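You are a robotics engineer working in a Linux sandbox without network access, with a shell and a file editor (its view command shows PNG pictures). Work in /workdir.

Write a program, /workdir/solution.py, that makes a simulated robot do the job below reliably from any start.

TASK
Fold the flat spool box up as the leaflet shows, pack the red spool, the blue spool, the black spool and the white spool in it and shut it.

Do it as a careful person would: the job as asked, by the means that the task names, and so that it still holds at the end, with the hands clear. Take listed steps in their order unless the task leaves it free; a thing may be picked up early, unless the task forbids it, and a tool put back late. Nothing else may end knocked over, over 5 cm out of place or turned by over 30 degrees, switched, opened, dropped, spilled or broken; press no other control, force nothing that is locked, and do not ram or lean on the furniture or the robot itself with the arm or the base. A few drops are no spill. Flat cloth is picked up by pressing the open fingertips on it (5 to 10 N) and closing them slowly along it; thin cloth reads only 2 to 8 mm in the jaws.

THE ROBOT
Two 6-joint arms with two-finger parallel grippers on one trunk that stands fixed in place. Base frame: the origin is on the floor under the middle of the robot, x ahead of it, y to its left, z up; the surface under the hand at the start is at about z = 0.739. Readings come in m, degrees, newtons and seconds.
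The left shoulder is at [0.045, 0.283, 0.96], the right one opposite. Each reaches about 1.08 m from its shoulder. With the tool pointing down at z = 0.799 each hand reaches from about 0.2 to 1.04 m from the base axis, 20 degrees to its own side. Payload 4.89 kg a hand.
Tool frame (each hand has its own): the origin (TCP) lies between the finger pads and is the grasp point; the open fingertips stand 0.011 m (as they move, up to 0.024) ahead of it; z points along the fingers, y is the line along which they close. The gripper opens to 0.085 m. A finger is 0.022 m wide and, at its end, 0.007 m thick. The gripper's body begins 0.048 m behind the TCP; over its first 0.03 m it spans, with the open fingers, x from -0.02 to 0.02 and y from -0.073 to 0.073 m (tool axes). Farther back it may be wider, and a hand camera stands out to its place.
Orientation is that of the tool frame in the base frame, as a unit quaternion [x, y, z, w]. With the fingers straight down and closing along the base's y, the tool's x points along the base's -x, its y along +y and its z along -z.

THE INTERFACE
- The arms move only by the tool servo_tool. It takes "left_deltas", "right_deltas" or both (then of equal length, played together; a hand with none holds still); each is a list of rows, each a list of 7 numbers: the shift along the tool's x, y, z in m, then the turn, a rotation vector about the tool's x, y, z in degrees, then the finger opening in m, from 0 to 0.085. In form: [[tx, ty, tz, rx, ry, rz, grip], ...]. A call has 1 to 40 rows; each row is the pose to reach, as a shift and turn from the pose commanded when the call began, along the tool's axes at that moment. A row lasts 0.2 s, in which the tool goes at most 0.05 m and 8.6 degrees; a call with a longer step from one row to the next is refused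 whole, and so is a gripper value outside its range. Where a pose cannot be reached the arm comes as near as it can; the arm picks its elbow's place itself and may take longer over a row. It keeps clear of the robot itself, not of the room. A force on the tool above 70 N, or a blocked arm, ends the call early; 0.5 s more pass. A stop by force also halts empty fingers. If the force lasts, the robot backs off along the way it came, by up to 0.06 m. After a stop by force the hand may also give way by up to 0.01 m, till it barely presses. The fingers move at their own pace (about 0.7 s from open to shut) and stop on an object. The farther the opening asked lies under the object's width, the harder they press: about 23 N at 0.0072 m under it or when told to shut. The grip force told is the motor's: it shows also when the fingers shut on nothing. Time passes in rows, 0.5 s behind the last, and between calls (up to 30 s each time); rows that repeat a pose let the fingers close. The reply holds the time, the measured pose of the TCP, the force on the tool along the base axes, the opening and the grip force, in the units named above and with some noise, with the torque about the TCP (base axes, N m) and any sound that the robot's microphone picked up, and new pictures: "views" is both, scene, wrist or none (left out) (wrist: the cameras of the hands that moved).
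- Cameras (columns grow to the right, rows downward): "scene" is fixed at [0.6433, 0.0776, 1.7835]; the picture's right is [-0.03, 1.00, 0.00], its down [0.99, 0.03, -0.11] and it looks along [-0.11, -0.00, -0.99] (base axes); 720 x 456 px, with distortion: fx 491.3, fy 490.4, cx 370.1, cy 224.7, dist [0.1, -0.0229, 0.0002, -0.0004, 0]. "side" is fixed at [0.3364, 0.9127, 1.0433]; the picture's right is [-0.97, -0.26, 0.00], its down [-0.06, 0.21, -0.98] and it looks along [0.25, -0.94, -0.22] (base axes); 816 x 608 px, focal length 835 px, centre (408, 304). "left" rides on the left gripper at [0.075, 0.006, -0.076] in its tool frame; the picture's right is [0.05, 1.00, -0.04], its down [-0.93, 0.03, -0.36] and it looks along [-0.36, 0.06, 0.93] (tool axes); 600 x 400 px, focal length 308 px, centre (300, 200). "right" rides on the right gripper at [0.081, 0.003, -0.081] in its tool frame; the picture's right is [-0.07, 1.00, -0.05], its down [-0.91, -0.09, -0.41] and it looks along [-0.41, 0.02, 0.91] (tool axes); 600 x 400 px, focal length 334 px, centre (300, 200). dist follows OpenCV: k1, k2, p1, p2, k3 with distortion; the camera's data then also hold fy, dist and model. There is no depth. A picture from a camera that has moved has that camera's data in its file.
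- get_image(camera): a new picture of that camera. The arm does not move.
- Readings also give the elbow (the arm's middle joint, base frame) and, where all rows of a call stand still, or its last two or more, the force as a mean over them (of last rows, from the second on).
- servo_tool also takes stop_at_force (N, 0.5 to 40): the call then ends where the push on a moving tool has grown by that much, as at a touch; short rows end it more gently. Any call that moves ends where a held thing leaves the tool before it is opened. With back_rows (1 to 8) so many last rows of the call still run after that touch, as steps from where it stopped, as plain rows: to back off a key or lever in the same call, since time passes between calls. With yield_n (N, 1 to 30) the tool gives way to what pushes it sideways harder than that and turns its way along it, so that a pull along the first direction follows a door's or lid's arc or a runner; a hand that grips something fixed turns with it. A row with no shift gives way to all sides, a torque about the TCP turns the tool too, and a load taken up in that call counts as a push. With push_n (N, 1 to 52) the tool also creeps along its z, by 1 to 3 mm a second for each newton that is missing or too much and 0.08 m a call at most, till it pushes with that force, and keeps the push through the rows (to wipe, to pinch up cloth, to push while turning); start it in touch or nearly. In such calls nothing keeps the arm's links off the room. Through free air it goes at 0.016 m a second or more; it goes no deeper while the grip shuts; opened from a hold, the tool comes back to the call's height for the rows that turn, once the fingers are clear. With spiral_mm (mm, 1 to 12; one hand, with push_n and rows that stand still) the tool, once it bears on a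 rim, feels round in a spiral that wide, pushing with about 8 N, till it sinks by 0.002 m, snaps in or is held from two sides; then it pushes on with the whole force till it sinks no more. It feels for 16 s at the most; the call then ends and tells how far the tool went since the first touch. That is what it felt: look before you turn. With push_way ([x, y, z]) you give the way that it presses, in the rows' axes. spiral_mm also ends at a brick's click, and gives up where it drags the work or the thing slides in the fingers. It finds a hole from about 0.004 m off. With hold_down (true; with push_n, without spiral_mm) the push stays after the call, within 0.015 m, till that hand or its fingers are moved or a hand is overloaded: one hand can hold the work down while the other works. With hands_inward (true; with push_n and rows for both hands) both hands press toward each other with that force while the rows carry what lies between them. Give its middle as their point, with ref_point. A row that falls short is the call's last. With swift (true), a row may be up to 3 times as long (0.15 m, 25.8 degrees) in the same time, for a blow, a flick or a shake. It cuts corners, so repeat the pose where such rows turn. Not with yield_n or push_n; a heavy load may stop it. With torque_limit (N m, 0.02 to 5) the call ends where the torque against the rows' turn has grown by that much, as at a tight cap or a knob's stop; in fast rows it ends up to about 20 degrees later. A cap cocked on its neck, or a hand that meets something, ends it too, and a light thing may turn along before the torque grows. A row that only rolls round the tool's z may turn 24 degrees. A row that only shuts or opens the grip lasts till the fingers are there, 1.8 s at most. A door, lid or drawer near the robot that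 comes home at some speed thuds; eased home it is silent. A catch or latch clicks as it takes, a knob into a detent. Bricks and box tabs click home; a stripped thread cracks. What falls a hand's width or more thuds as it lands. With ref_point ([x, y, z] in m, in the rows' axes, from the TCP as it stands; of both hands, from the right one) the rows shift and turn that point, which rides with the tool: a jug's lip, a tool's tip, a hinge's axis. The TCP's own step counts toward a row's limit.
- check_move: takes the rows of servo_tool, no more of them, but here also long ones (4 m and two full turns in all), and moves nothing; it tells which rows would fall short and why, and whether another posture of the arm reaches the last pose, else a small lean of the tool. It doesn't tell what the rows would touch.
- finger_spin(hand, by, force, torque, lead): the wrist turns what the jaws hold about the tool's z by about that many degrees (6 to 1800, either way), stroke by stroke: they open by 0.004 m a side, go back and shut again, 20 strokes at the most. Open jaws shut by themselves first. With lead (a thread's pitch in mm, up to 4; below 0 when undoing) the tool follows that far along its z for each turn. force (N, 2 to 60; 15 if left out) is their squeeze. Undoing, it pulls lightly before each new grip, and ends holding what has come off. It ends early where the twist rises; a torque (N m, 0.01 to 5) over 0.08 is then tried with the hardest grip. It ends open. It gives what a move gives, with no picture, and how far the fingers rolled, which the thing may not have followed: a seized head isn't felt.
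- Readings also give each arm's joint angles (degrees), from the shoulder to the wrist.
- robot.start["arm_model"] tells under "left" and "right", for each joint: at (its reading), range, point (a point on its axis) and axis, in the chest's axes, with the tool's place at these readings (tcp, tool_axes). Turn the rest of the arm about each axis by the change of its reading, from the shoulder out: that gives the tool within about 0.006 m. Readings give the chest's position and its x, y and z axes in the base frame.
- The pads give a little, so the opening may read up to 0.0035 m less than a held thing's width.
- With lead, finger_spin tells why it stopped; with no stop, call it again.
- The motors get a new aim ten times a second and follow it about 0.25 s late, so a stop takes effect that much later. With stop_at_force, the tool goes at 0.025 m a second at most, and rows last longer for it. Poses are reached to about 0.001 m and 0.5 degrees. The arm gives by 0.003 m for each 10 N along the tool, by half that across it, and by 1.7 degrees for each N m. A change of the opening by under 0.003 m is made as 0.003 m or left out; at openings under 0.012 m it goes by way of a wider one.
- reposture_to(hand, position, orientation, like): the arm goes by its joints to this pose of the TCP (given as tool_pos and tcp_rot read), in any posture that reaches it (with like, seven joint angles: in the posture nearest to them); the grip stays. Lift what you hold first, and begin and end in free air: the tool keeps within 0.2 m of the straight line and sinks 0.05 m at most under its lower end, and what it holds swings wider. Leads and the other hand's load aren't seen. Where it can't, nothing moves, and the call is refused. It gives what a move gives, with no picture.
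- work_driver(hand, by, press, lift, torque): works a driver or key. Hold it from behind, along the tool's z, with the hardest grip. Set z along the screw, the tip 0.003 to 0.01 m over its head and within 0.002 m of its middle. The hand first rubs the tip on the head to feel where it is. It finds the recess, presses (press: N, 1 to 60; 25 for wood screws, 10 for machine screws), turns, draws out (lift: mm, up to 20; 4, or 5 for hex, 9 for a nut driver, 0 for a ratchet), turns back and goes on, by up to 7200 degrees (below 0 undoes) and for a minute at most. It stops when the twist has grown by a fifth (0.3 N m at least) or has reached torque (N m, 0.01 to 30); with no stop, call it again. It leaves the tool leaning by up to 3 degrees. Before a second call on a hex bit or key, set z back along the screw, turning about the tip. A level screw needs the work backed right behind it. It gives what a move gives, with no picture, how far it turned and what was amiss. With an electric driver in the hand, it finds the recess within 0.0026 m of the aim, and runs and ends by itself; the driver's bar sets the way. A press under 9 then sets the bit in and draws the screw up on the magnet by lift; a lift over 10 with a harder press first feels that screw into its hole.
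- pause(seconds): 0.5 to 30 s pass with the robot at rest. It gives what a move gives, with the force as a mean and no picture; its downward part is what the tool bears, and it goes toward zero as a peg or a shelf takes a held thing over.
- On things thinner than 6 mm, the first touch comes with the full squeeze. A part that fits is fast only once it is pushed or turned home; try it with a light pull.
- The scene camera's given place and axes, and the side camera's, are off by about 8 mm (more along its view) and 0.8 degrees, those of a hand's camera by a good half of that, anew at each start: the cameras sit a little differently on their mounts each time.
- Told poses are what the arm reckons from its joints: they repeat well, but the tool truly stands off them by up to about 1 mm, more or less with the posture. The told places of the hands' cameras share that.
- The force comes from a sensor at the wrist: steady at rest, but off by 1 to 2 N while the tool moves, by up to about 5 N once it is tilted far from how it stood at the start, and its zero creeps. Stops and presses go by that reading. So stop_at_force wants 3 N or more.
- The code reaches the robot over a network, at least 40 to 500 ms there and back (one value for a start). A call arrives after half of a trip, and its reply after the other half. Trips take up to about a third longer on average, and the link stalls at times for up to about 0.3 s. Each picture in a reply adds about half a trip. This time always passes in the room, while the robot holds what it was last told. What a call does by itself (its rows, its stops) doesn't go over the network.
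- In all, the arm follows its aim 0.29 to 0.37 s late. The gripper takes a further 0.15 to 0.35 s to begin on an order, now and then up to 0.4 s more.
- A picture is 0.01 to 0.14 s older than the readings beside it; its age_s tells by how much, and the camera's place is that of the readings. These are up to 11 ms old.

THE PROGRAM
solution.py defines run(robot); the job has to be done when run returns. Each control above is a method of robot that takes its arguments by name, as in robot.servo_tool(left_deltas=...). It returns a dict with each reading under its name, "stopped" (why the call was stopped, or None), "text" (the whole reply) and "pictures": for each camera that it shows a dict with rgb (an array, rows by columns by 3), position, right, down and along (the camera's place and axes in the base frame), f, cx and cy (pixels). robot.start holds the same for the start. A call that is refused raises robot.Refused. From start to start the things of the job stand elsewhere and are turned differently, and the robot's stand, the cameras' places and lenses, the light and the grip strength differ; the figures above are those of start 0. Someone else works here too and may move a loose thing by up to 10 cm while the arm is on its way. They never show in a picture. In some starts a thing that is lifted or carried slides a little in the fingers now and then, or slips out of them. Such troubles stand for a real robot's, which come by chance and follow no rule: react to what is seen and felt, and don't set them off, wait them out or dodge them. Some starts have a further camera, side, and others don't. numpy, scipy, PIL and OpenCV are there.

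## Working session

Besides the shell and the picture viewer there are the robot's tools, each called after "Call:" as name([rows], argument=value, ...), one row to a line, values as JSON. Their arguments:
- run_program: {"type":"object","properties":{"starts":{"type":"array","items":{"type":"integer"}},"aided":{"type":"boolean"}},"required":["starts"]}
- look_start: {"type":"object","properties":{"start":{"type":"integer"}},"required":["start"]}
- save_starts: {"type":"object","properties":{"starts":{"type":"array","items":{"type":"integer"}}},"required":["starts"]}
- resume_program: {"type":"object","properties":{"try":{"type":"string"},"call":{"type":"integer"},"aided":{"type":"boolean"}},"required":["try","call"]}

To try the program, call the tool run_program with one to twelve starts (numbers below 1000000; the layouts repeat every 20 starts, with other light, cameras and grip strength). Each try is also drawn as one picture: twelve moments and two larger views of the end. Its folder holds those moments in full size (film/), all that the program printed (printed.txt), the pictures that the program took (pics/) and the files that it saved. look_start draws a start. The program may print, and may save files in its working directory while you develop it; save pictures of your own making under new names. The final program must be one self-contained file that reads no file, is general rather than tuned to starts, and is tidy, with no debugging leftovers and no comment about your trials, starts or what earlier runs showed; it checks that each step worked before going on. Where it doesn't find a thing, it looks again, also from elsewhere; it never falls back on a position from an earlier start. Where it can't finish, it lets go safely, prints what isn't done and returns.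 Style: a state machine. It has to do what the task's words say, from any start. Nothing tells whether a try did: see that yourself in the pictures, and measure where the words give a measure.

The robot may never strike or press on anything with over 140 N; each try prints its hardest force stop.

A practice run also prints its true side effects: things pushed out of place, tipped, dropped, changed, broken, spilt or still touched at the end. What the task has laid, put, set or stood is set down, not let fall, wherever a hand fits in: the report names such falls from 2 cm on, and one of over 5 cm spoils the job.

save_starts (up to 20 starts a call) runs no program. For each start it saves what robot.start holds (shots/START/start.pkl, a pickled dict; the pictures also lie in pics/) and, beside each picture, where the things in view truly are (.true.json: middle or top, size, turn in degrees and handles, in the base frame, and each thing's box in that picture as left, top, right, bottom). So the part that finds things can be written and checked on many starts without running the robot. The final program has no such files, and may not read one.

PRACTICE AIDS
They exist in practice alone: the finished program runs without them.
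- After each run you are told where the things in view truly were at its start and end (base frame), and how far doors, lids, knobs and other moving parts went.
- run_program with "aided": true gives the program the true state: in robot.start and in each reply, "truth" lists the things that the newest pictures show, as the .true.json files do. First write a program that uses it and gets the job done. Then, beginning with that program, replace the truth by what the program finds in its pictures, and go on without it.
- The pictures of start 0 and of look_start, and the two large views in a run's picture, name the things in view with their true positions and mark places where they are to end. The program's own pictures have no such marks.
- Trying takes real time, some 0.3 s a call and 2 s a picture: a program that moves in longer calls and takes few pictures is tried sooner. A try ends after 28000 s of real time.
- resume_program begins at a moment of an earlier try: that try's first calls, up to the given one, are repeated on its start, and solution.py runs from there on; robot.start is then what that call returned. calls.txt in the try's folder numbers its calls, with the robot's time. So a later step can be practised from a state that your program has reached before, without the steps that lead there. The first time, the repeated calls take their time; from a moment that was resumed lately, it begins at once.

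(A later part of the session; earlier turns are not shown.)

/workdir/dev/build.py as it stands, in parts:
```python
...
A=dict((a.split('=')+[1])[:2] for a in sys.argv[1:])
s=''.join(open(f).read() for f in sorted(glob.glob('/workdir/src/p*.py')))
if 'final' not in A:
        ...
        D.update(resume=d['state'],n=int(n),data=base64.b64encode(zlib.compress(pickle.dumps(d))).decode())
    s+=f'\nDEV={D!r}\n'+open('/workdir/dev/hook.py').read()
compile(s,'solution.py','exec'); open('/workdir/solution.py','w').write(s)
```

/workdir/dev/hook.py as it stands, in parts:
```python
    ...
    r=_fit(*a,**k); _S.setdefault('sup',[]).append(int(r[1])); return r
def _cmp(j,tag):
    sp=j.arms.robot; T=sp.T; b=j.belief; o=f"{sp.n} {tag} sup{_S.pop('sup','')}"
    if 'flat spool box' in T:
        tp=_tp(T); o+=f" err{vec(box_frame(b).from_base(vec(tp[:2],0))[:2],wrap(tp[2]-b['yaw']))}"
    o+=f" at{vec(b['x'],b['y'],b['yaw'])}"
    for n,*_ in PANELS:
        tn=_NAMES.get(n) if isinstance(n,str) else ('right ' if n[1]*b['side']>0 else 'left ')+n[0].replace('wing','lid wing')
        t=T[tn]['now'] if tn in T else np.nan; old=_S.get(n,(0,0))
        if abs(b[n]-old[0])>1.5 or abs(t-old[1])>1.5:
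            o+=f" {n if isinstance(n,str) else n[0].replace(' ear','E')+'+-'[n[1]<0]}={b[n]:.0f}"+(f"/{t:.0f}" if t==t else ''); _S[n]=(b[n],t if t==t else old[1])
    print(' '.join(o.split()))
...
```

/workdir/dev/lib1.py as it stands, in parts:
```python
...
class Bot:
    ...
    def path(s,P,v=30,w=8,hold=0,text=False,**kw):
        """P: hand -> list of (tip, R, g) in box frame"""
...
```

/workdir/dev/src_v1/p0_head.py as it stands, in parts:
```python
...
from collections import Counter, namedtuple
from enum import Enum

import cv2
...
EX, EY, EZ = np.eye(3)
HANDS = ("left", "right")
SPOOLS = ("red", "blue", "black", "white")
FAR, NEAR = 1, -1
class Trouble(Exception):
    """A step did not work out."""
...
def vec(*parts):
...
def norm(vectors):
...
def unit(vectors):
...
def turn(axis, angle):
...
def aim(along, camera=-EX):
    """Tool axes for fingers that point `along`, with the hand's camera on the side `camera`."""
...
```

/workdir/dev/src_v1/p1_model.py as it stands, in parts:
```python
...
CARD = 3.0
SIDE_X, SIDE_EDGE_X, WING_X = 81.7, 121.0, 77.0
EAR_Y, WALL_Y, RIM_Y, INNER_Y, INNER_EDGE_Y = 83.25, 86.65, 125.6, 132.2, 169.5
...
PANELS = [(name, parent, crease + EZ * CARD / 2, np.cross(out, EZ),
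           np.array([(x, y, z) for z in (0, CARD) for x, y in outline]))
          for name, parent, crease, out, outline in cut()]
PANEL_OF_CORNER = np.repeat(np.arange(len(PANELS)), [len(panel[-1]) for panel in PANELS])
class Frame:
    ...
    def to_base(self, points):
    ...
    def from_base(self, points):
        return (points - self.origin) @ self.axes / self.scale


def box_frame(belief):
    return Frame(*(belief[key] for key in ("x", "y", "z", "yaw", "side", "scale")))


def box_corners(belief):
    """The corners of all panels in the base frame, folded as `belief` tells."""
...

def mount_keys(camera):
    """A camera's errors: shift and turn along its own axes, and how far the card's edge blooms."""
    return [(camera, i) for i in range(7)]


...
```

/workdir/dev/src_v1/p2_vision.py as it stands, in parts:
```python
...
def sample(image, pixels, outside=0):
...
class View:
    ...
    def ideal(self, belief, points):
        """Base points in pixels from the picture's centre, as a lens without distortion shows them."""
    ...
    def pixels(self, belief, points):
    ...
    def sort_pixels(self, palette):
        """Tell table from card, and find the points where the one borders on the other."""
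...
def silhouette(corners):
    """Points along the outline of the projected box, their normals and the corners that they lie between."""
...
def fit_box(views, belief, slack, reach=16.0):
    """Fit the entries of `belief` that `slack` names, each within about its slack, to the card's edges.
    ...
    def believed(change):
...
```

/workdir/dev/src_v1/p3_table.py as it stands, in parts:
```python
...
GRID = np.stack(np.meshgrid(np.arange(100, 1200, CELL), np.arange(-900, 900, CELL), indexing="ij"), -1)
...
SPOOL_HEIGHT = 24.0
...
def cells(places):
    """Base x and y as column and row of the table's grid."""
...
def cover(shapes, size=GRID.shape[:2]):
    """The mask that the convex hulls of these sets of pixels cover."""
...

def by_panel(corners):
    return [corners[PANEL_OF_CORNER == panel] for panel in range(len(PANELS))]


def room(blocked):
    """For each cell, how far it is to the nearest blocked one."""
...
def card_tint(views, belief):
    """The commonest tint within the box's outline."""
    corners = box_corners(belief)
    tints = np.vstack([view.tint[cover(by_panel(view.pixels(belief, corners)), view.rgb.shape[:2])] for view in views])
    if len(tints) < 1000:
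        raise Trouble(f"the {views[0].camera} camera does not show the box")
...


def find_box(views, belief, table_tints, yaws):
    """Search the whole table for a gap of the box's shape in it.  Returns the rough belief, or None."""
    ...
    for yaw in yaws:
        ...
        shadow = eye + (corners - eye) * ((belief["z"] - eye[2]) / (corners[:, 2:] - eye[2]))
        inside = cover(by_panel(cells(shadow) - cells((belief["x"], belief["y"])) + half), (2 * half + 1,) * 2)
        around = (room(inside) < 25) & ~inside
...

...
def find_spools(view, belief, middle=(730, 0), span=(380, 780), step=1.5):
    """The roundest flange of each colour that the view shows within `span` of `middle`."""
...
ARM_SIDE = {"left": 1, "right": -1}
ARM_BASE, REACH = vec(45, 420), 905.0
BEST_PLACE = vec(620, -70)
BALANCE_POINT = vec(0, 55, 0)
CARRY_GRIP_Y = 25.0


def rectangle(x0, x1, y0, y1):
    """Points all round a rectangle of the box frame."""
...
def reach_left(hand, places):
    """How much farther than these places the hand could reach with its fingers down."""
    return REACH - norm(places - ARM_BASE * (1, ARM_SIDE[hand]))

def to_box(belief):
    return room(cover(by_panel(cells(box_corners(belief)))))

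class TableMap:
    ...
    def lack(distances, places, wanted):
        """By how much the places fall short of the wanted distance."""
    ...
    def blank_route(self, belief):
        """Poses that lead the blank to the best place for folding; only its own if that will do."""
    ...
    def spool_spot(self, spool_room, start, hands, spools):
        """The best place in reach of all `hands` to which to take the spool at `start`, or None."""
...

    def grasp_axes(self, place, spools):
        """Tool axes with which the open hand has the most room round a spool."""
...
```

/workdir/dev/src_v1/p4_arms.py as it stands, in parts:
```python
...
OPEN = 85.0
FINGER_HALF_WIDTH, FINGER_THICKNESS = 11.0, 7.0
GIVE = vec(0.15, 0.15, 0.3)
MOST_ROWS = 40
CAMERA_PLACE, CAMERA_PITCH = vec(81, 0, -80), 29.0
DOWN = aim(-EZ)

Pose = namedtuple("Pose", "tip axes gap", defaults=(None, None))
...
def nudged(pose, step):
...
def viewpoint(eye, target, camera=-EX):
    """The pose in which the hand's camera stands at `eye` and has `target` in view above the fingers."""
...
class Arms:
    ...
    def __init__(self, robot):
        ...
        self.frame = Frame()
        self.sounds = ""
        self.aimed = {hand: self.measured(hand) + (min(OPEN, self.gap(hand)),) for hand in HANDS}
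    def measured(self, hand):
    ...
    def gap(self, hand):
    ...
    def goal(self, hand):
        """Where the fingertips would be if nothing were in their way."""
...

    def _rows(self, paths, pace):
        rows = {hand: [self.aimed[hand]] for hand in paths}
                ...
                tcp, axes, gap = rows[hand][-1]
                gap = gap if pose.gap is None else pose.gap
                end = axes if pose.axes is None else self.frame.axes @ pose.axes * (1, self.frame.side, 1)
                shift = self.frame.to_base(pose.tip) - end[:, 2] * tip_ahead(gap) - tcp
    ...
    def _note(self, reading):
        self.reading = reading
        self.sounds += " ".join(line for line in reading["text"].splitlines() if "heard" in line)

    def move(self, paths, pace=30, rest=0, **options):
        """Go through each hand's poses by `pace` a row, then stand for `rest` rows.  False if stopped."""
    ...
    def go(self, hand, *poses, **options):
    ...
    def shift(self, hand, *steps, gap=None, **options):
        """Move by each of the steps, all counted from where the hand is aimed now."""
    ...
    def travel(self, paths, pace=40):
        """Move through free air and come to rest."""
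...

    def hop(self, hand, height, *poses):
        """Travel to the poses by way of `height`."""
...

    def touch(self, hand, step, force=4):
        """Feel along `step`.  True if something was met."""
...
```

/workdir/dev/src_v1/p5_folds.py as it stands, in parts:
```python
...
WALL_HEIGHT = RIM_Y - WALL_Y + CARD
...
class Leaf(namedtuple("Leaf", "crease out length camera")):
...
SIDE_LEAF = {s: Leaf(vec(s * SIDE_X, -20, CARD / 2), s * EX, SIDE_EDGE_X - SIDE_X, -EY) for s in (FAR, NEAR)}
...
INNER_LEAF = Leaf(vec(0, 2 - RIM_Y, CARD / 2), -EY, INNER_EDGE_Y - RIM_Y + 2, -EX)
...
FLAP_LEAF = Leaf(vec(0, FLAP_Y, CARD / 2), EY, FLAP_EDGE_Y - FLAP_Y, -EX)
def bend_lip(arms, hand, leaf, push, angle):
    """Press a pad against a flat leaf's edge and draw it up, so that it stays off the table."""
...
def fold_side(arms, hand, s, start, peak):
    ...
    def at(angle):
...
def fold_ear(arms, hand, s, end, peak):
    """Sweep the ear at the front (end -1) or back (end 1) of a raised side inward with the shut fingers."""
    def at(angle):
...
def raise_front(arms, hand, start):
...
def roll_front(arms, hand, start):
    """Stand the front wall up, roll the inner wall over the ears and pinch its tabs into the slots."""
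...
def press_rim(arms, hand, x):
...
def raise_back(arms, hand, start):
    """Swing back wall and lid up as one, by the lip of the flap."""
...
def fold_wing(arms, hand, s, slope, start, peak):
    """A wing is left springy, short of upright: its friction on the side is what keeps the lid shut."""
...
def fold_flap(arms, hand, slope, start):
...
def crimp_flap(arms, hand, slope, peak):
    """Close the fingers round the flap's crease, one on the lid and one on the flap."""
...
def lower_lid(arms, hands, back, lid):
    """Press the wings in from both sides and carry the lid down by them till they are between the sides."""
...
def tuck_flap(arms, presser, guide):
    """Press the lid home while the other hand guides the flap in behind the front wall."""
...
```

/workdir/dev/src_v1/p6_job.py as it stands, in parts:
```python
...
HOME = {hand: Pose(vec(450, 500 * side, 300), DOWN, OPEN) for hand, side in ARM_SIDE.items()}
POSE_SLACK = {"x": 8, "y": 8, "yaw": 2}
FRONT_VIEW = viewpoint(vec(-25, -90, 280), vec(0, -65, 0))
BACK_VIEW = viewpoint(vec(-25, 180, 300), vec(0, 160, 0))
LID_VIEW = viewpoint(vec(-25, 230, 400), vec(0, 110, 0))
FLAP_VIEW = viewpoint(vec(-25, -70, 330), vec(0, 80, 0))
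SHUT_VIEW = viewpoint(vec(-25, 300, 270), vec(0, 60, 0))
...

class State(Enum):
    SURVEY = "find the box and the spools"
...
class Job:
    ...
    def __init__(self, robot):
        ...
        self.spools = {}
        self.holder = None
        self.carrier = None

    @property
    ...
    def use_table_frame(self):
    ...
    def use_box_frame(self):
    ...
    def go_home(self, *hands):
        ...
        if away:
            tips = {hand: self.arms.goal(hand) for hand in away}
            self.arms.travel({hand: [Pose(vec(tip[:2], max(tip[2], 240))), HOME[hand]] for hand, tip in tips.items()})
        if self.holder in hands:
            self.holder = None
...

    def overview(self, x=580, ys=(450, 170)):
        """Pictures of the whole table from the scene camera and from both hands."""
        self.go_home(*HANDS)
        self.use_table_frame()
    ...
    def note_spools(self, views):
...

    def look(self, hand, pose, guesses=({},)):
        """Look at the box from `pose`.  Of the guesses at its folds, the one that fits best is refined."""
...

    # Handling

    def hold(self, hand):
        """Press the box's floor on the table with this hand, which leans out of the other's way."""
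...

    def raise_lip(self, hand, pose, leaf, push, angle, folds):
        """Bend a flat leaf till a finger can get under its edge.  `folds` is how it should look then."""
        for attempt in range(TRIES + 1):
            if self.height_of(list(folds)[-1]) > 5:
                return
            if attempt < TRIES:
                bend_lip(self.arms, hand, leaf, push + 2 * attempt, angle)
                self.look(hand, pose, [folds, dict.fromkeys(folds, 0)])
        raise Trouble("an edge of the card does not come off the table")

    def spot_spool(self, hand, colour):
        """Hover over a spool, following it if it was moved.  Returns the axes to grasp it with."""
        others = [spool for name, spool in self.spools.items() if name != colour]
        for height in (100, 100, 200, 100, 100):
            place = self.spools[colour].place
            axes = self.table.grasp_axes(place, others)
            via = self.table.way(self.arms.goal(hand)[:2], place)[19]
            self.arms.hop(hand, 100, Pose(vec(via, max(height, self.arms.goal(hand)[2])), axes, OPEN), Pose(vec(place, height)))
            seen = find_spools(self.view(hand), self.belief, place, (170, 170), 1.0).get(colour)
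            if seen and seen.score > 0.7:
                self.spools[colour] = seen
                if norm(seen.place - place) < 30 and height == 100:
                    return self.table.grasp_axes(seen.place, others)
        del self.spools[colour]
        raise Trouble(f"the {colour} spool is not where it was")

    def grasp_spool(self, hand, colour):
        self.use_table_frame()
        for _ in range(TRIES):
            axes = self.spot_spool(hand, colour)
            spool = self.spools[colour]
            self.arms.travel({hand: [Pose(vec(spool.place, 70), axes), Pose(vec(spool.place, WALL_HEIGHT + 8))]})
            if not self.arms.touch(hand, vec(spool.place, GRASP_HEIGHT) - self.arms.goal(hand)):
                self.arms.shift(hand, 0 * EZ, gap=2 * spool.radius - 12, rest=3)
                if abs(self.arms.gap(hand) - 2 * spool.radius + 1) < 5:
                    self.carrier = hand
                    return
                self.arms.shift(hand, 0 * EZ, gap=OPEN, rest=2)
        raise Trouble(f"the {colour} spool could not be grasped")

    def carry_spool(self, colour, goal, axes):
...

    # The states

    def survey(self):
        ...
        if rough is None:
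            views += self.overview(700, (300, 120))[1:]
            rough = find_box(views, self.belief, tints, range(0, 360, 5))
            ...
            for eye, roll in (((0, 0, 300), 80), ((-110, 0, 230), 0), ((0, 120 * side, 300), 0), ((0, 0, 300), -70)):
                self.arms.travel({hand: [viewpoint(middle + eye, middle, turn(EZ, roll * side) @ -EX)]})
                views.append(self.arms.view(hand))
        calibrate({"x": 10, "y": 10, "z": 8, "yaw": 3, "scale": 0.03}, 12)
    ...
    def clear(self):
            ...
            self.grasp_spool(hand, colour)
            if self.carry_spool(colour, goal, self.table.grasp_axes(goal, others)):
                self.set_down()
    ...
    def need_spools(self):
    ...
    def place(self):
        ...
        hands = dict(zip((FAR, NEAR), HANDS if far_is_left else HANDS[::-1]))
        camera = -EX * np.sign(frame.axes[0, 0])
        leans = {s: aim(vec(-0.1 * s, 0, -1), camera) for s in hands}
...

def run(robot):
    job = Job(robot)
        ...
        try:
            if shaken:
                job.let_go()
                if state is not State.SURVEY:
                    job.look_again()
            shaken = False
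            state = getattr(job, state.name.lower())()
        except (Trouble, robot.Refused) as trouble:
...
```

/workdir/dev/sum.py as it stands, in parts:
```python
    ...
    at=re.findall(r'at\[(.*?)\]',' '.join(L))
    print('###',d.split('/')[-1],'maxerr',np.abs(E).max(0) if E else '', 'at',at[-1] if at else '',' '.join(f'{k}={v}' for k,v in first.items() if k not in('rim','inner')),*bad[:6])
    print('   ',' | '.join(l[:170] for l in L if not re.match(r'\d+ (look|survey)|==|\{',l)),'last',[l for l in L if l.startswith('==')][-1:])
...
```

```bash
cd /workdir && python3 - <<'E'
import re
def sub(f,a,b,n=1):
    s=open(f).read(); assert s.count(a)>=1,(f,a); assert n==0 or s.count(a)==n,(f,a,s.count(a)); open(f,'w').write(s.replace(a,b))
def between(f,a,b,new):
    s=open(f).read(); i=s.index(a); j=s.index(b,i) if b else len(s); open(f,'w').write(s[:i]+new+s[j:])
open('dev/ed.py','w').write('''def sub(f,a,b,n=1):
    s=open(f).read(); assert s.count(a)>=1,(f,a); assert n==0 or s.count(a)==n,(f,a,s.count(a)); open(f,'w').write(s.replace(a,b))
def between(f,a,b,new):
    s=open(f).read(); i=s.index(a); j=s.index(b,i) if b else len(s); open(f,'w').write(s[:i]+new+s[j:])
H,M,V,T,A,F,J=['/workdir/src/'+n for n in('p0_head.py','p1_model.py','p2_vision.py','p3_table.py','p4_arms.py','p5_folds.py','p6_job.py')]
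''')
H,M,V,T,A,F,J=['/workdir/src/'+n for n in('p0_head.py','p1_model.py','p2_vision.py','p3_table.py','p4_arms.py','p5_folds.py','p6_job.py')]
sub(H,"from enum import Enum\n","from contextlib import suppress\nfrom enum import Enum\nfrom itertools import cycle\n")
sub(M,'''def mount_keys(camera):''','''def by_panel(corners):
    return {panel[0]: corners[PANEL_OF_CORNER == index] for index, panel in enumerate(PANELS)}


def mount_keys(camera):''')
sub(T,'''def by_panel(corners):
    return [corners[PANEL_OF_CORNER == panel] for panel in range(len(PANELS))]


''','''def cover_box(corners, size=GRID.shape[:2]):
    return cover(by_panel(corners).values(), size)


''')
sub(T,"cover(by_panel(view.pixels(belief, corners)), view.rgb.shape[:2])","cover_box(view.pixels(belief, corners), view.rgb.shape[:2])")
sub(T,'''cover(by_panel(cells(shadow) - cells((belief["x"], belief["y"])) + half), (2''','''cover_box(cells(shadow) - cells((belief["x"], belief["y"])) + half, (2''')
sub(T,"cover(by_panel(cells(box_corners(belief))))","cover_box(cells(box_corners(belief)))")
s=open(V).read().rstrip('\n')+'''


def outline_seen(view, belief):
    """The share of the box's outline that the picture bears out."""
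    points, normals, _, _ = silhouette(view.ideal(belief, box_corners(belief)))
    framed = (np.abs(points) < view.lens[:2, 2] - 5).all(1)
    if not framed.any() or not len(view.edge):
        return 0.0
    distance, _ = cKDTree(np.hstack([view.edge, 3 * view.edge_normal])).query(np.hstack([points, 3 * normals]))
    return (distance[framed] < 3).mean()


def ear_angle(view, belief, ear):
    """An ear over the box's floor has no outline, but its cut edge stands out from the smooth card."""
    grey = np.log(view.rgb.sum(-1) + 30)
    detail = np.sqrt(np.abs(cv2.GaussianBlur(grey, (0, 0), 0.8) - cv2.GaussianBlur(grey, (0, 0), 3)))

    def evidence(angle):
        outline = by_panel(box_corners({**belief, ear: angle}))[ear].reshape(2, -1, 3).mean(0)
        edge = np.vstack([np.linspace(*outline[1:3], 20)[7:], np.linspace(*outline[2:4], 12)[:-1]])
        return sample(detail, view.pixels(belief, edge)).mean()

    return max(range(-30, 121, 2), key=evidence)

'''
open(V,'w').write(s)
between(T,'    def grasp_axes(',None,'''    def grasp_axes(self, spool, obstacles):
        """Tool axes with which the open hand has the most room round a spool.  Obstacles are discs."""
        def cost(angle):
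            x, y = turn(EZ, angle)[:2, :2].T
            fingers = spool.place + np.outer((-1, 1), (spool.radius + GRASP_PLAY + 6) * y)
            crowding = sum((np.maximum(radius + 30 - norm(fingers - place), 0) ** 2).sum() / 15
                           for place, radius, *_ in obstacles)
            bulk = spool.place + np.array([75 * y, -75 * y, -100 * x, 55 * x])
            return crowding + self.lack(self.to_tall, bulk, 25).sum() + abs(angle) / 30

        return aim(-EZ, turn(EZ, min(range(-90, 91, 15), key=cost)) @ -EX)

''')
sub(T,"CARRY_GRIP_Y = 25.0\n","CARRY_GRIP_Y = 25.0\nGRASP_PLAY = 9.0\n")
sub(T,"ARM_BASE, REACH = vec(45, 420), 905.0","SHOULDER, REACH = vec(60, 420, 960), 892.0")
sub(T,"norm(places - ARM_BASE * (1, ARM_SIDE[hand]))","norm(places - SHOULDER[:2] * (1, ARM_SIDE[hand]))")
# arms
sub(A,"MOST_ROWS = 40\n","MOST_ROWS = 40\nARM_LENGTH, WRIST_OFFSET, WRIST_LINK, HAND_LENGTH = 800.0, 133.0, 100.0, 260.0\n")
sub(A,"gap = gap if pose.gap is None else pose.gap","gap = gap if pose.gap is None else min(pose.gap, OPEN)")
sub(A,'''    def _rows(self''','''    def reachable(self, hand, pose):
        """The pose, drawn toward the shoulder as far as the arm's length asks."""
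        along = self.aimed[hand][1][:, 2] if pose.axes is None else self.frame.axes @ pose.axes[:, 2]
        wrist = self.frame.to_base(pose.tip) - HAND_LENGTH * along - SHOULDER * (1, ARM_SIDE[hand], 1)
        out = unit(wrist * (1, 1, 0))
        link = WRIST_LINK * unit(np.cross(along, np.cross(EZ, out)))
        farthest = np.hypot(np.sqrt(ARM_LENGTH ** 2 - (wrist - link)[2] ** 2) + link @ out, WRIST_OFFSET)
        return nudged(pose, min(0, farthest - wrist @ out) * out @ self.frame.axes)

    def _rows(self''')
between(A,'    def hop(self','    def touch(self','''    def above(self, hand, height, pose=None):
        """The pose, or else the hand's own, lifted to `height` at least."""
        pose = pose or Pose(self.goal(hand))
        return self.reachable(hand, nudged(pose, max(0, height - pose.tip[2]) * EZ))

    def hop(self, hand, height, *poses):
        """Travel to the poses by way of `height`."""
        self.travel({hand: [self.above(hand, height), self.above(hand, height, poses[0]), *poses]})

''')
# job
between(J,'NESTS = ','class State','''LOOKOUTS = ((580, (450, 170)), (660, (380, 140)), (520, (540, 250)), (720, (500, 200)))
NEST_MIDDLE = vec(0, 2)
NESTS = [NEST_MIDDLE + (x, y) for y in (35, -35) for x in (-35, 35)]
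GRASP_HEIGHT = 4.0
ROLLED = dict.fromkeys(("front", "rim", "inner"), 90)
TRIES = 4


def tries(done, complaint):
    """Count off attempts until `done()` holds."""
    for attempt in range(TRIES + 1):
        if done():
            return
        if attempt == TRIES:
            raise Trouble(complaint)
        yield attempt


''')
sub(J,'''        self.holder = None
        self.carrier = None
''','''        self.lookouts = cycle(LOOKOUTS)
        self.holder = None
        self.carrier = self.picked_at = None
''')
sub(J,'''            tips = {hand: self.arms.goal(hand) for hand in away}
            self.arms.travel({hand: [Pose(vec(tip[:2], max(tip[2], 240))), HOME[hand]] for hand, tip in tips.items()})
''','''            self.arms.travel({hand: [self.arms.above(hand, 240), HOME[hand]] for hand in away})
''')
sub(J,'''    def overview(self, x=580, ys=(450, 170)):
        """Pictures of the whole table from the scene camera and from both hands."""
''','''    def overview(self):
        """Pictures of the whole table from the scene camera and from both hands, each time from elsewhere."""
        x, ys = next(self.lookouts)
''')
between(J,'    def look(self','    # Handling','''    def look(self, hand, pose, *guesses):
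        """Look at the box from `pose`.  The guesses are other ways in which it may be folded than believed."""
        self.use_box_frame()
        pose = self.arms.reachable(hand, pose)
        if norm(self.arms.goal(hand) - pose.tip) > 15:
            self.arms.hop(hand, min(pose.tip[2], 230), pose)
        view = self.view(hand)
        slack = {**POSE_SLACK, **{name: 1.0 for name, *_ in PANELS if self.belief[name]},
                 **{fold: 10 for guess in guesses for fold in guess}}
        fits = [fit_box([view], {**self.belief, **guess}, slack, 8) for guess in ({}, *guesses)]
        belief, _ = max(fits, key=lambda fit: fit[1] + 8 * (fit is fits[0]))
        if outline_seen(view, belief) < 0.45:
            raise Trouble("the box is not where it was")
        self.belief = belief
        self.use_box_frame()
        return view

    def angle(self, hand, pose, fold, *guesses):
        self.look(hand, pose, *({fold: guess} for guess in guesses))
        return self.belief[fold]

    def height_of(self, fold):
        return by_panel(box_corners(self.belief))[fold][:, 2].max() - self.belief["z"] - CARD

    def look_again(self):
        """Find the box and the spools anew, wherever they are now."""
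        views = [view.sort_pixels(self.palettes[view.camera]) for view in self.overview()]
        self.go_home(*HANDS)
        tints = {camera: palette[0] for camera, palette in self.palettes.items()}
        rough = find_box(views, self.belief, tints, self.belief["yaw"] + np.arange(-90, 91, 5))
        fits = [fit_box(views, start, {"x": 30, "y": 30, "yaw": 8}) for start in (self.belief, rough) if start]
        self.belief = max(fits, key=lambda fit: fit[1])[0]
        self.note_spools(views)

''')
between(J,'    def raise_lip(self','    # The states','''    def raise_lip(self, hand, pose, leaf, push, angle, folds):
        """Bend a flat leaf till a finger can get under its edge.  `folds` is how it should look then."""
        for attempt in tries(lambda: self.height_of(list(folds)[-1]) > 5, "an edge does not come off the table"):
            bend_lip(self.arms, hand, leaf, push + 2 * attempt, angle)
            self.belief.update(folds)
            self.look(hand, pose, dict.fromkeys(folds, 0))

    def other_spools(self, colour):
        return [spool for name, spool in self.spools.items() if name != colour]

    def grasp_axes(self, colour, place):
        obstacles = self.other_spools(colour)
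        if self.belief["front"] > 45:
            walls = box_frame(self.belief).to_base(rectangle(-SIDE_X, SIDE_X, -EAR_Y, WALL_Y))
            obstacles += [(point[:2], CARD) for point in walls]
        return self.table.grasp_axes(self.spools[colour]._replace(place=place), obstacles)

    def spot_spool(self, hand, colour):
        """Hover over a spool, following it if it was moved."""
        for height in (100, 100, 200, 100, 100):
            place, here = self.spools[colour].place, self.arms.goal(hand)
            via = Pose(vec(self.table.way(here[:2], place)[19], here[2]), self.grasp_axes(colour, place), OPEN)
            self.arms.hop(hand, 100, *(self.arms.above(hand, height, via._replace(tip=tip))
                                       for tip in (via.tip, vec(place, 0))))
            seen = find_spools(self.view(hand), self.belief, place, (170, 170), 1.0).get(colour)
            if seen and seen.score > 0.7:
                self.spools[colour] = seen
                if norm(seen.place - place) < 30 and height == 100:
                    return seen
        del self.spools[colour]
        raise Trouble(f"the {colour} spool is not where it was")

    def holds(self, hand, colour):
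        return abs(self.arms.gap(hand) - 2 * self.spools[colour].radius + 1) < 5.5

    def grasp_spool(self, hand, colour):
        self.use_table_frame()
        for _ in range(TRIES):
            place, radius, _ = self.spot_spool(hand, colour)
            self.arms.travel({hand: [Pose(vec(place, 75), self.grasp_axes(colour, place), 2 * (radius + GRASP_PLAY)),
                                     Pose(vec(place, WALL_HEIGHT + 8))]})
            self.arms.touch(hand, vec(place, GRASP_HEIGHT) - self.arms.goal(hand))
            if self.arms.goal(hand)[2] < SPOOL_HEIGHT / 2:
                self.arms.shift(hand, 0 * EZ, gap=2 * radius - 12, rest=3)
                if self.holds(hand, colour):
                    self.carrier, self.picked_at = hand, Pose(vec(place, 0), self.arms.aimed[hand][1])
                    return
                self.arms.shift(hand, 0 * EZ, gap=2 * (radius + GRASP_PLAY), rest=2)
        raise Trouble(f"the {colour} spool could not be grasped")

    def carry_spool(self, colour, goal, axes):
        """Carry the grasped spool to `goal`, low over the table.  False if it slipped out."""
        others = self.other_spools(colour)
        way = self.table.way(self.spools[colour].place, goal, others)
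        height = GRASP_HEIGHT + 14
        if any(norm(way - spool.place).min() < 75 for spool in others):
            height = 2 * SPOOL_HEIGHT + 3
        if self.belief["front"] > 45 and self.table.lack(to_box(self.belief), way, 50).any():
            height = WALL_HEIGHT + SPOOL_HEIGHT + 3
        lifted = Pose(vec(way[0], height))
        return self.carry_through(colour, lifted, lifted, Pose(vec(way[19], height)), Pose(vec(goal, height), axes))

    def carry_through(self, colour, *poses):
        self.use_table_frame()
        arrived = self.arms.go(self.carrier, *poses, pace=25)
        self.spools[colour] = self.spools[colour]._replace(place=self.arms.tip(self.carrier)[:2])
        if not self.holds(self.carrier, colour):
            print(f"The {colour} spool slipped out of the fingers.")
            self.release()
            return False
        if not arrived:
            raise Trouble(f"the {colour} spool was stopped on its way")
        return True

    def release(self):
        hand, self.carrier = self.carrier, None
        self.arms.shift(hand, 0.5 * EZ, gap=max(self.arms.gap(hand), 50) + 10, rest=2)
        self.arms.travel({hand: [Pose(vec(self.arms.goal(hand)[:2], 80))]})

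    def set_down(self):
        """Lower the carried spool till it stands.  If something is under it, take it back instead."""
        arms, hand = self.arms, self.carrier
        arms.touch(hand, (1 - arms.goal(hand)[2]) * EZ)
        if arms.goal(hand)[2] > SPOOL_HEIGHT + 2:
            arms.hop(hand, 80, nudged(self.picked_at, 70 * EZ))
            arms.touch(hand, -69 * EZ)
            self.release()
            raise Trouble("something stands where the spool was to go")
        self.release()

    def let_go(self):
        """Set down what is held and take both hands clear."""
        self.use_table_frame()
        if self.carrier:
            with suppress(Trouble):
                self.set_down()
        for hand in sorted(HANDS, key=lambda hand: hand == self.holder):
            if self.arms.goal(hand)[2] < 230:
                back = -self.arms.measured(hand)[1][:, 2]
                with suppress(Trouble):
                    self.arms.shift(hand, 5 * back, gap=max(self.arms.gap(hand), 12), rest=2)
                    self.arms.shift(hand, 60 * back, pace=15)
        self.go_home(*HANDS)

''')
sub(J,"            views += self.overview(700, (300, 120))[1:]","            views += self.overview()[1:]")
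sub(J,'''                self.arms.travel({hand: [viewpoint(middle + eye, middle, turn(EZ, roll * side) @ -EX)]})
''','''                pose = viewpoint(middle + eye, middle, turn(EZ, roll * side) @ -EX)
                self.arms.travel({hand: [self.arms.reachable(hand, pose)]})
''')
sub(J,'''            others = [spool for name, spool in self.spools.items() if name != colour]
            spots = [self.table.spool_spot(free, start, {hand, self.front_hand}, others)''','''            spots = [self.table.spool_spot(free, start, {hand, self.front_hand}, self.other_spools(colour))''')
sub(J,"self.table.grasp_axes(goal, others))","self.grasp_axes(colour, goal))")
between(J,'        camera = -EX * np.sign','def run(robot)','''        axes = aim(-EZ, -EX * np.sign(frame.axes[0, 0]))
        half_span = SIDE_EDGE_X + FINGER_HALF_WIDTH
        for s, hand in hands.items():
            arms.hop(hand, 120, Pose(vec(s * (half_span + 4), CARRY_GRIP_Y, 30), axes, OPEN))
            arms.touch(hand, -32 * EZ)
        arms.move({hand: [Pose(arms.goal(hand))] for hand in HANDS}, rest=6, push_n=7, hands_inward=True)
        held = {hand: arms.goal(hand) for hand in HANDS}
        if abs(norm(arms.tip("left") - arms.tip("right")) - 2 * half_span + 2) > 5:
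            raise Trouble("the flat box is not between the hands")
        paths = {hand: [] for hand in HANDS}
        for pose, lift in [(pose, 5) for pose in route] + [(route[-1], 1)]:
            there = box_frame({**self.belief, **dict(zip(("x", "y", "yaw"), pose))})
            for hand in HANDS:
                tip = frame.from_base(there.to_base(held[hand] + lift * EZ))
                paths[hand].append(Pose(tip, frame.axes.T @ there.axes @ axes))
        if not arms.move(paths, pace=10, rest=2):
            raise Trouble("the flat box was lost on the way")
        self.belief.update(zip(("x", "y", "yaw"), route[-1]))
        self.use_box_frame()
        arms.move({hand: [Pose(arms.goal(hand) + 6 * s * EX)] for s, hand in hands.items()}, pace=3)
        arms.travel({hand: [Pose(arms.goal(hand) + 100 * EZ)] for hand in HANDS})
        self.go_home(self.front_hand)
        self.look(self.lid_hand, BACK_VIEW)
        if len(self.table.blank_route(self.belief)) > 1:
            raise Trouble("the flat box did not come along")
        return State.SIDES

    def sides(self):
        self.hold(self.lid_hand)
        hand = self.front_hand
        for s in (FAR, NEAR):
            fold = "side", s
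            for attempt in tries(lambda: self.angle(hand, FRONT_VIEW, fold, 50, 12) > 80, "a side does not stay up"):
                self.raise_lip(hand, FRONT_VIEW, SIDE_LEAF[s], 17, 32, {fold: 12})
                fold_side(self.arms, hand, s, self.belief[fold], 160 + 4 * attempt)
                self.belief.update({fold: 87, ("front ear", s): -15, ("back ear", s): -15})
        return State.FRONT_EARS

    def fold_ears(self, hand, pose, name, end):
        def folded():
            view = self.look(hand, pose)
            self.belief[name, s] = ear_angle(view, self.belief, (name, s))
            return self.belief[name, s] > 72

        for s in (FAR, NEAR):
            for attempt in tries(folded, f"a {name} does not stay folded in"):
                fold_ear(self.arms, hand, s, end, 147 + 2 * attempt)
                self.belief[name, s] = 85

    def front_ears(self):
        self.hold(self.lid_hand)
        self.fold_ears(self.front_hand, FRONT_VIEW, "front ear", -1)
        return State.FRONT_WALL

    def front_wall(self):
        self.hold(self.lid_hand)
        hand = self.front_hand
        for _ in tries(lambda: self.angle(hand, FRONT_VIEW, "front", 25, 3) > 30, "the front wall does not come up"):
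            self.raise_lip(hand, FRONT_VIEW, INNER_LEAF, 14, 44, {"front": 3, "rim": 12, "inner": 1})
            raise_front(self.arms, hand, self.belief["front"])
            self.belief["front"] = 46
        return State.ROLL

    def roll(self):
        def rolled():
            self.look(hand, FRONT_VIEW, {"front": 52, "rim": 55, "inner": 30})
            return self.belief["front"] > 80

        self.hold(self.lid_hand)
        hand = self.front_hand
        for _ in tries(rolled, "the inner wall does not stay rolled over"):
            self.arms.clicks = 0
            roll_front(self.arms, hand, self.belief["front"])
            self.belief.update({**ROLLED, **{(name, s): 90 for name in ("side", "front ear") for s in (FAR, NEAR)}})
        for attempt in tries(lambda: self.arms.clicks >= 2, "the tabs do not click home"):
            press_rim(self.arms, hand, (0, 45, -45, 0)[attempt])
        if not rolled():
            raise Trouble("the front wall came open again")
        self.belief.update(ROLLED)
        return State.BACK_EARS

    def back_ears(self):
        self.hold(self.front_hand)
        self.fold_ears(self.lid_hand, BACK_VIEW, "back ear", 1)
        return State.BACK_WALL

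    def back_wall(self):
        self.hold(self.front_hand)
        hand = self.lid_hand
        for _ in tries(lambda: self.angle(hand, LID_VIEW, "back", 20, 0) > 30, "the back wall does not come up"):
            self.raise_lip(hand, BACK_VIEW, FLAP_LEAF, 15, 40, {"flap": 17})
            raise_back(self.arms, hand, self.belief["back"])
            self.belief["back"] = 38
        return State.WINGS

    def wings(self):
        self.hold(self.front_hand)
        hand = self.lid_hand
        for s in (FAR, NEAR):
            fold = "wing", s
            for _ in tries(lambda: self.angle(hand, LID_VIEW, fold, 25, 0) > 40, "a wing of the lid does not fold"):
                fold_wing(self.arms, hand, s, self.belief["back"], self.belief[fold], 100)
                self.belief[fold] = 55
        return State.FLAP

    def flap(self):
        hand = self.lid_hand
        for _ in tries(lambda: self.belief["flap"] > 75, "the lid's flap does not fold"):
            self.hold(self.front_hand)
            fold_flap(self.arms, hand, self.belief["back"], self.belief["flap"])
            crimp_flap(self.arms, hand, self.belief["back"], 152)
            self.go_home(hand)
            self.holder = None
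            self.belief.update(lid=4, flap=92)
            self.angle(self.front_hand, FLAP_VIEW, "flap", 60, 20)
        return State.PACK

    def in_box_frame(self, spool):
        return box_frame(self.belief).from_base(vec(spool.place, 0))[:2]

    def packed(self):
        """The colours of the spools that are seen in the box, each in a corner."""
        view = self.look(self.lid_hand, LID_VIEW)
        seen = find_spools(view, self.belief, self.arms.frame.origin[:2], (125, 125), 1.0)
        inside = {colour: spool for colour, spool in seen.items() if np.abs(self.in_box_frame(spool)).max() < 62}
        self.spools.update(inside)
        return {colour for colour, spool in inside.items() if np.abs(self.in_box_frame(spool) - NEST_MIDDLE).min() > 29}

    def pack(self):
        self.need_spools()
        self.go_home(self.front_hand)
        for colour in SPOOLS:
            for _ in tries(lambda: colour in self.packed(), f"the {colour} spool is not in the box"):
                self.pack_spool(self.front_hand, colour)
                self.use_box_frame()
                self.arms.hop(self.front_hand, 100, Pose(vec(0, -200, 120)))
        return State.SHUT

    def pack_spool(self, hand, colour):
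        def over(place):
            frame = box_frame(self.belief)
            axes = aim(-EZ, vec(-1, -np.sign(np.prod(nest - NEST_MIDDLE)), 0))
            return Pose(vec(frame.to_base(vec(place, 0))[:2], WALL_HEIGHT + SPOOL_HEIGHT + 3), frame.tool_axes(axes))

        taken = [self.in_box_frame(spool) for spool in self.other_spools(colour)]
        nest = max(NESTS, key=lambda nest: min(60, norm(taken - nest).min()))
        door = vec(nest[0], -WALL_Y - 75)
        self.grasp_spool(hand, colour)
        if self.carry_spool(colour, over(door).tip[:2], over(door).axes):
            self.look(self.lid_hand, LID_VIEW)
            if self.carry_through(colour, over(door), over(door), over(nest)):
                self.set_down()

    def shut(self):
        hands = {FAR: self.lid_hand, NEAR: self.front_hand}
        self.look(self.lid_hand, LID_VIEW)
        lower_lid(self.arms, hands, self.belief["back"], self.belief["lid"])
        tuck_flap(self.arms, self.lid_hand, self.front_hand)
        self.go_home(self.front_hand)
        self.belief.update({"back": 90, "lid": 90, "flap": 90, ("wing", FAR): 90, ("wing", NEAR): 90})
        if self.angle(self.lid_hand, SHUT_VIEW, "lid", 80, 65, 45) < 85:
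            raise Trouble("the lid does not stay shut")
        self.go_home(self.lid_hand)
        return State.DONE

    def recover(self, state):
        """Take stock after a setback.  Returns the state to go on from."""
        self.let_go()
        if state is State.SURVEY:
            return state
        self.look_again()
        return State.CLEAR if self.belief["side", FAR] < 5 else state


''')
sub(J,'''            if shaken:
                job.let_go()
                if state is not State.SURVEY:
                    job.look_again()
            shaken = False
''','''            if shaken:
                state, shaken = job.recover(state), False
''')
sub(A,'self.sounds = ""','self.clicks = 0')
sub(A,'''self.sounds += " ".join(line for line in reading["text"].splitlines() if "heard" in line)''','''self.clicks += sum(line.count("click") for line in reading["text"].splitlines() if "heard" in line)''')
sub(A,"self.frame.axes @ pose.axes * (1, self.frame.side, 1)","self.frame.tool_axes(pose.axes)")
sub(M,'''        return (points - self.origin) @ self.axes / self.scale
''','''        return (points - self.origin) @ self.axes / self.scale

    def tool_axes(self, axes):
        """A tool's axes in the base frame, right-handed also where this frame is not."""
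        return self.axes @ axes * (1, self.side, 1)
''')
sub('dev/hook.py','''def _cmp(j,tag):''','''_os=outline_seen
def outline_seen(*a):
    r=_os(*a); _S.setdefault('sup',[]).append('c%.2f'%r); return r
def _cmp(j,tag):''')
sub('dev/sum.py',"'at',at[-1] if at else '',","'cov',min(re.findall(r\"'c(0\\.\\d\\d)'\",' '.join(L)) or ['']),'at',at[-1] if at else '',")
E
grep -n "by_panel" src/*.py; python3 dev/build.py troubles=2 && python3 -m pyflakes solution.py 2>&1 | head
```

```text
src/p1_model.py:84:def by_panel(corners):
src/p2_vision.py:160:        outline = by_panel(box_corners({**belief, ear: angle}))[ear].reshape(2, -1, 3).mean(0)
src/p3_table.py:27:    return cover(by_panel(corners).values(), size)
src/p6_job.py:131:        return by_panel(box_corners(self.belief))[fold][:, 2].max() - self.belief["z"] - CARD
python3.13: No module named pyflakes
```

```bash
cd /workdir && python3 - <<'E'
import sys; sys.path.insert(0,'dev')
from ed import *
sub(J,'''        self.look(hand, pose, *({fold: guess} for guess in guesses))
        return self.belief[fold]
''','''        self.look(hand, pose, *({fold: guess} for guess in guesses if self.belief[fold]))
        return self.belief[fold]

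    def expect(self, fold, angle):
        """Note the angle at which a fold is about to be left.  Returns the one that it has now."""
        now, self.belief[fold] = self.belief[fold], angle
        return now
''')
sub(J,'''                fold_side(self.arms, hand, s, self.belief[fold], 160 + 4 * attempt)
                self.belief.update({fold: 87, ("front ear", s): -15, ("back ear", s): -15})
''','''                fold_side(self.arms, hand, s, self.expect(fold, 87), 160 + 4 * attempt)
                self.belief.update({("front ear", s): -15, ("back ear", s): -15})
''')
sub(J,'''            raise_front(self.arms, hand, self.belief["front"])
            self.belief["front"] = 46
''','''            raise_front(self.arms, hand, self.expect("front", 46))
''')
sub(J,'''            raise_back(self.arms, hand, self.belief["back"])
            self.belief["back"] = 38
''','''            raise_back(self.arms, hand, self.expect("back", 38))
''')
sub(J,'''self.belief[fold], 100)
                self.belief[fold] = 55
''','''self.expect(fold, 55), 100)
''')
sub(J,'''            roll_front(self.arms, hand, self.belief["front"])
''','''            roll_front(self.arms, hand, self.expect("front", 90))
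''')
sub(J,'''{"front": 52, "rim": 55, "inner": 30})''','''{"front": 52, "rim": 55, "inner": 30}, {"front": 46, "rim": 14, "inner": 1})''')
E
python3 dev/build.py troubles=2
```

```text
(no output)
```

Call:
run_program(starts=[2,4,7,12,17,5,0,1,3,8], aided=true)

```text
start 2: the program ran to its end; ended at 668 s after 301 calls; force stops 0; side effects: reel box is still touched; picture: runs/034_start2/film.png
truly, at the start (base frame, m): flat spool box middle [0.637, 0.029, 0.749], turned 168.0 degrees; red spool middle [0.757, -0.225, 0.76], turned 15.0 degrees; flat spool box inside top [0.637, 0.027, 0.75], turned 168.0 degrees; blue spool middle [0.772, -0.398, 0.76], turned -24.0 degrees; black spool middle [0.494, 0.359, 0.76], turned -44.0 degrees; white spool middle [0.647, 0.305, 0.76], turned 11.0 degrees; flat spool box lid flap middle [0.576, -0.269, 0.749], turned to 0.0 degrees (shut 90.0, open 0.0); flat spool box left lid wing middle [0.685, -0.195, 0.749], turned to 0.0 degrees (shut 90.0, open 0.0); flat spool box lid middle [0.595, -0.174, 0.749], turned to 0.0 degrees (shut 90.0, open 0.0); flat spool box right lid wing middle [0.505, -0.158, 0.749], turned to 0.0 degrees (shut 90.0, open 0.0); flat spool box back wall middle [0.616, -0.075, 0.749], turned to -0.0 degrees (shut 90.0, open 0.0); flat spool box left back ear middle [0.715, -0.095, 0.749], turned to 0.0 degrees (shut 90.0, open 0.0); flat spool box right back ear middle [0.517, -0.054, 0.749], turned to 0.0 degrees (shut 90.0, open 0.0); flat spool box inner wall middle [0.668, 0.177, 0.749], turned to 0.0 degrees (shut 90.0, open 0.0); flat spool box wall top middle [0.664, 0.155, 0.749], turned to 0.0 degrees (shut 90.0, open 0.0); flat spool box left side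 middle [0.736, 0.008, 0.749], turned to 0.0 degrees (shut 90.0, open 0.0)
truly, at the end (base frame, m): flat spool box middle [0.625, 0.071, 0.749], turned -180.0 degrees; red spool middle [0.501, 0.265, 0.76], turned -15.0 degrees; flat spool box inside top [0.625, 0.069, 0.75], turned -180.0 degrees; blue spool middle [0.81, 0.301, 0.76], turned -23.0 degrees; black spool middle [0.494, 0.359, 0.76], turned -44.0 degrees; white spool middle [0.719, 0.305, 0.76], turned 12.0 degrees; flat spool box back wall middle [0.626, -0.035, 0.749], turned to 0.3 degrees (shut 90.0, open 0.0); flat spool box left back ear middle [0.716, -0.034, 0.766], turned to -9.6 degrees (shut 90.0, open 0.0); flat spool box right back ear middle [0.534, -0.034, 0.767], turned to -18.0 degrees (shut 90.0, open 0.0); flat spool box right side middle [0.54, 0.07, 0.768], turned to 79.0 degrees (shut 90.0, open 0.0); flat spool box left side middle [0.712, 0.071, 0.768], turned to 74.4 degrees (shut 90.0, open 0.0); flat spool box lid middle [0.626, -0.136, 0.749], turned to -0.3 degrees (shut 90.0, open 0.0); flat spool box left front ear middle [0.688, 0.155, 0.774], turned to 88.9 degrees (shut 90.0, open 0.0); flat spool box inner wall middle [0.625, 0.171, 0.757], turned to 47.2 degrees (shut 90.0, open 0.0); flat spool box wall top middle [0.624, 0.192, 0.76], turned to 134.1 degrees (shut 90.0, open 0.0); flat spool box front wall middle [0.625, 0.177, 0.754], turned to 13.7 degrees (shut 90.0, open 0.0)
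truly, parts that move: flat spool box lid flap turns from 90 (shut) to 0 (open) degrees: 0 at the start, 0 to 0 on the way, 0 at the end; flat spool box left lid wing turns from 90 (shut) to 0 (open) degrees: 0 at the start, 0 to 0 on the way, 0 at the end; flat spool box lid turns from 90 (shut) to 0 (open) degrees: 0 at the start, -0.3 to 0.1 on the way, -0.3 at the end; flat spool box right lid wing turns from 90 (shut) to 0 (open) degrees: 0 at the start, 0 to 0 on the way, 0 at the end; flat spool box back wall turns from 90 (shut) to 0 (open) degrees: -0 at the start, -0.1 to 0.6 on the way, 0.3 at the end; flat spool box left back ear turns from 90 (shut) to 0 (open) degrees: 0 at the start, -23.3 to 0 on the way, -9.6 at the end; flat spool box right back ear turns from 90 (shut) to 0 (open) degrees: 0 at the start, -37.9 to 0 on the way, -18 at the end; flat spool box inner wall turns from 90 (shut) to 0 (open) degrees: 0 at the start, 0 to 60 on the way, 47.2 at the end
............................................................................................................................................................................................................................................................................................................................................................................................................................................................................................................................................................................................................................................................................................................................................................................................................................................................................................................................................................................................................................................................................................................................................................................................................................................................................................................................................................................................................................................................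.......................................................................................................................................................................................................................................................................................................................................................................................................................................................................................................................................................................................................................................................................................................................................................................................................................................................................................................................................................................................................................................................................................................................................

start 4: the program ran to its end; ended at 816 s after 346 calls; force stops 0; side effects: none; picture: runs/034_start4/film.png
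truly, at the start (base frame, m): flat spool box middle [0.733, 0.007, 0.736], turned 148.0 degrees; red spool middle [0.822, -0.252, 0.747], turned 25.0 degrees; flat spool box inside top [0.732, 0.005, 0.737], turned 148.0 degrees; blue spool middle [0.687, 0.267, 0.747], turned 88.0 degrees; black spool middle [0.71, -0.35, 0.747], turned 42.0 degrees; white spool middle [0.846, 0.189, 0.747], turned 62.0 degrees; flat spool box right side middle [0.647, 0.06, 0.736], turned to 0.0 degrees (shut 90.0, open 0.0); flat spool box right front ear middle [0.703, 0.151, 0.736], turned to 0.0 degrees (shut 90.0, open 0.0); flat spool box lid flap middle [0.574, -0.252, 0.736], turned to 0.0 degrees (shut 90.0, open 0.0); flat spool box right lid wing middle [0.545, -0.124, 0.736], turned to 0.0 degrees (shut 90.0, open 0.0); flat spool box lid middle [0.624, -0.17, 0.736], turned to 0.0 degrees (shut 90.0, open 0.0); flat spool box right back ear middle [0.592, -0.03, 0.736], turned to 0.0 degrees (shut 90.0, open 0.0); flat spool box left lid wing middle [0.701, -0.22, 0.736], turned to 0.0 degrees (shut 90.0, open 0.0); flat spool box back wall middle [0.677, -0.084, 0.736], turned to -0.0 degrees (shut 90.0, open 0.0); flat spool box front wall middle [0.789, 0.097, 0.736], turned to -0.0 degrees (shut 90.0, open 0.0); flat spool box wall top middle [0.801, 0.117, 0.736], turned to 0.0 degrees (shut 90.0, open 0.0)
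truly, at the end (base frame, m): flat spool box middle [0.707, 0.07, 0.736], turned -179.0 degrees; red spool middle [0.675, 0.034, 0.75], turned 72.0 degrees; blue spool middle [0.745, 0.035, 0.75], turned 44.0 degrees; black spool middle [0.672, 0.102, 0.75], turned -2.0 degrees; white spool middle [0.742, 0.105, 0.75], turned 109.0 degrees; flat spool box back wall middle [0.709, -0.016, 0.756], turned to 90.6 degrees (shut 90.0, open 0.0); flat spool box lid middle [0.707, 0.061, 0.801], turned to 71.0 degrees (shut 90.0, open 0.0); flat spool box left back ear middle [0.768, -0.012, 0.756], turned to 90.0 degrees (shut 90.0, open 0.0); flat spool box left lid wing middle [0.785, 0.07, 0.788], turned to 86.0 degrees (shut 90.0, open 0.0); flat spool box right lid wing middle [0.629, 0.067, 0.788], turned to 86.0 degrees (shut 90.0, open 0.0); flat spool box left side middle [0.789, 0.072, 0.756], turned to 88.5 degrees (shut 90.0, open 0.0); flat spool box lid flap middle [0.705, 0.142, 0.812], turned to 93.0 degrees (shut 90.0, open 0.0); flat spool box right side middle [0.625, 0.068, 0.756], turned to 88.5 degrees (shut 90.0, open 0.0); flat spool box wall top middle [0.705, 0.153, 0.775], turned to 83.9 degrees (shut 90.0, open 0.0); leaflet middle [1.047, -0.162, 0.867], turned -103.0 degrees; flat spool box inner wall middle [0.705, 0.15, 0.757], turned to 95.0 degrees (shut 90.0, open 0.0)
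truly, parts that move: flat spool box right side turns from 90 (shut) to 0 (open) degrees: 0 at the start, 0 to 147 on the way, 88.5 at the end; flat spool box right front ear turns from 90 (shut) to 0 (open) degrees: 0 at the start, -30.5 to 144.5 on the way, 89.5 at the end; flat spool box lid flap turns from 90 (shut) to 0 (open) degrees: 0 at the start, 0 to 155.6 on the way, 93 at the end; flat spool box right lid wing turns from 90 (shut) to 0 (open) degrees: 0 at the start, 0 to 100.2 on the way, 86 at the end; flat spool box lid turns from 90 (shut) to 0 (open) degrees: 0 at the start, -1.2 to 71.2 on the way, 71 at the end; flat spool box right back ear turns from 90 (shut) to 0 (open) degrees: 0 at the start, -30.5 to 143.7 on the way, 90 at the end; flat spool box left lid wing turns from 90 (shut) to 0 (open) degrees: 0 at the start, 0 to 99.1 on the way, 86 at the end; flat spool box back wall turns from 90 (shut) to 0 (open) degrees: -0 at the start, -0.2 to 90.6 on the way, 90.6 at the end
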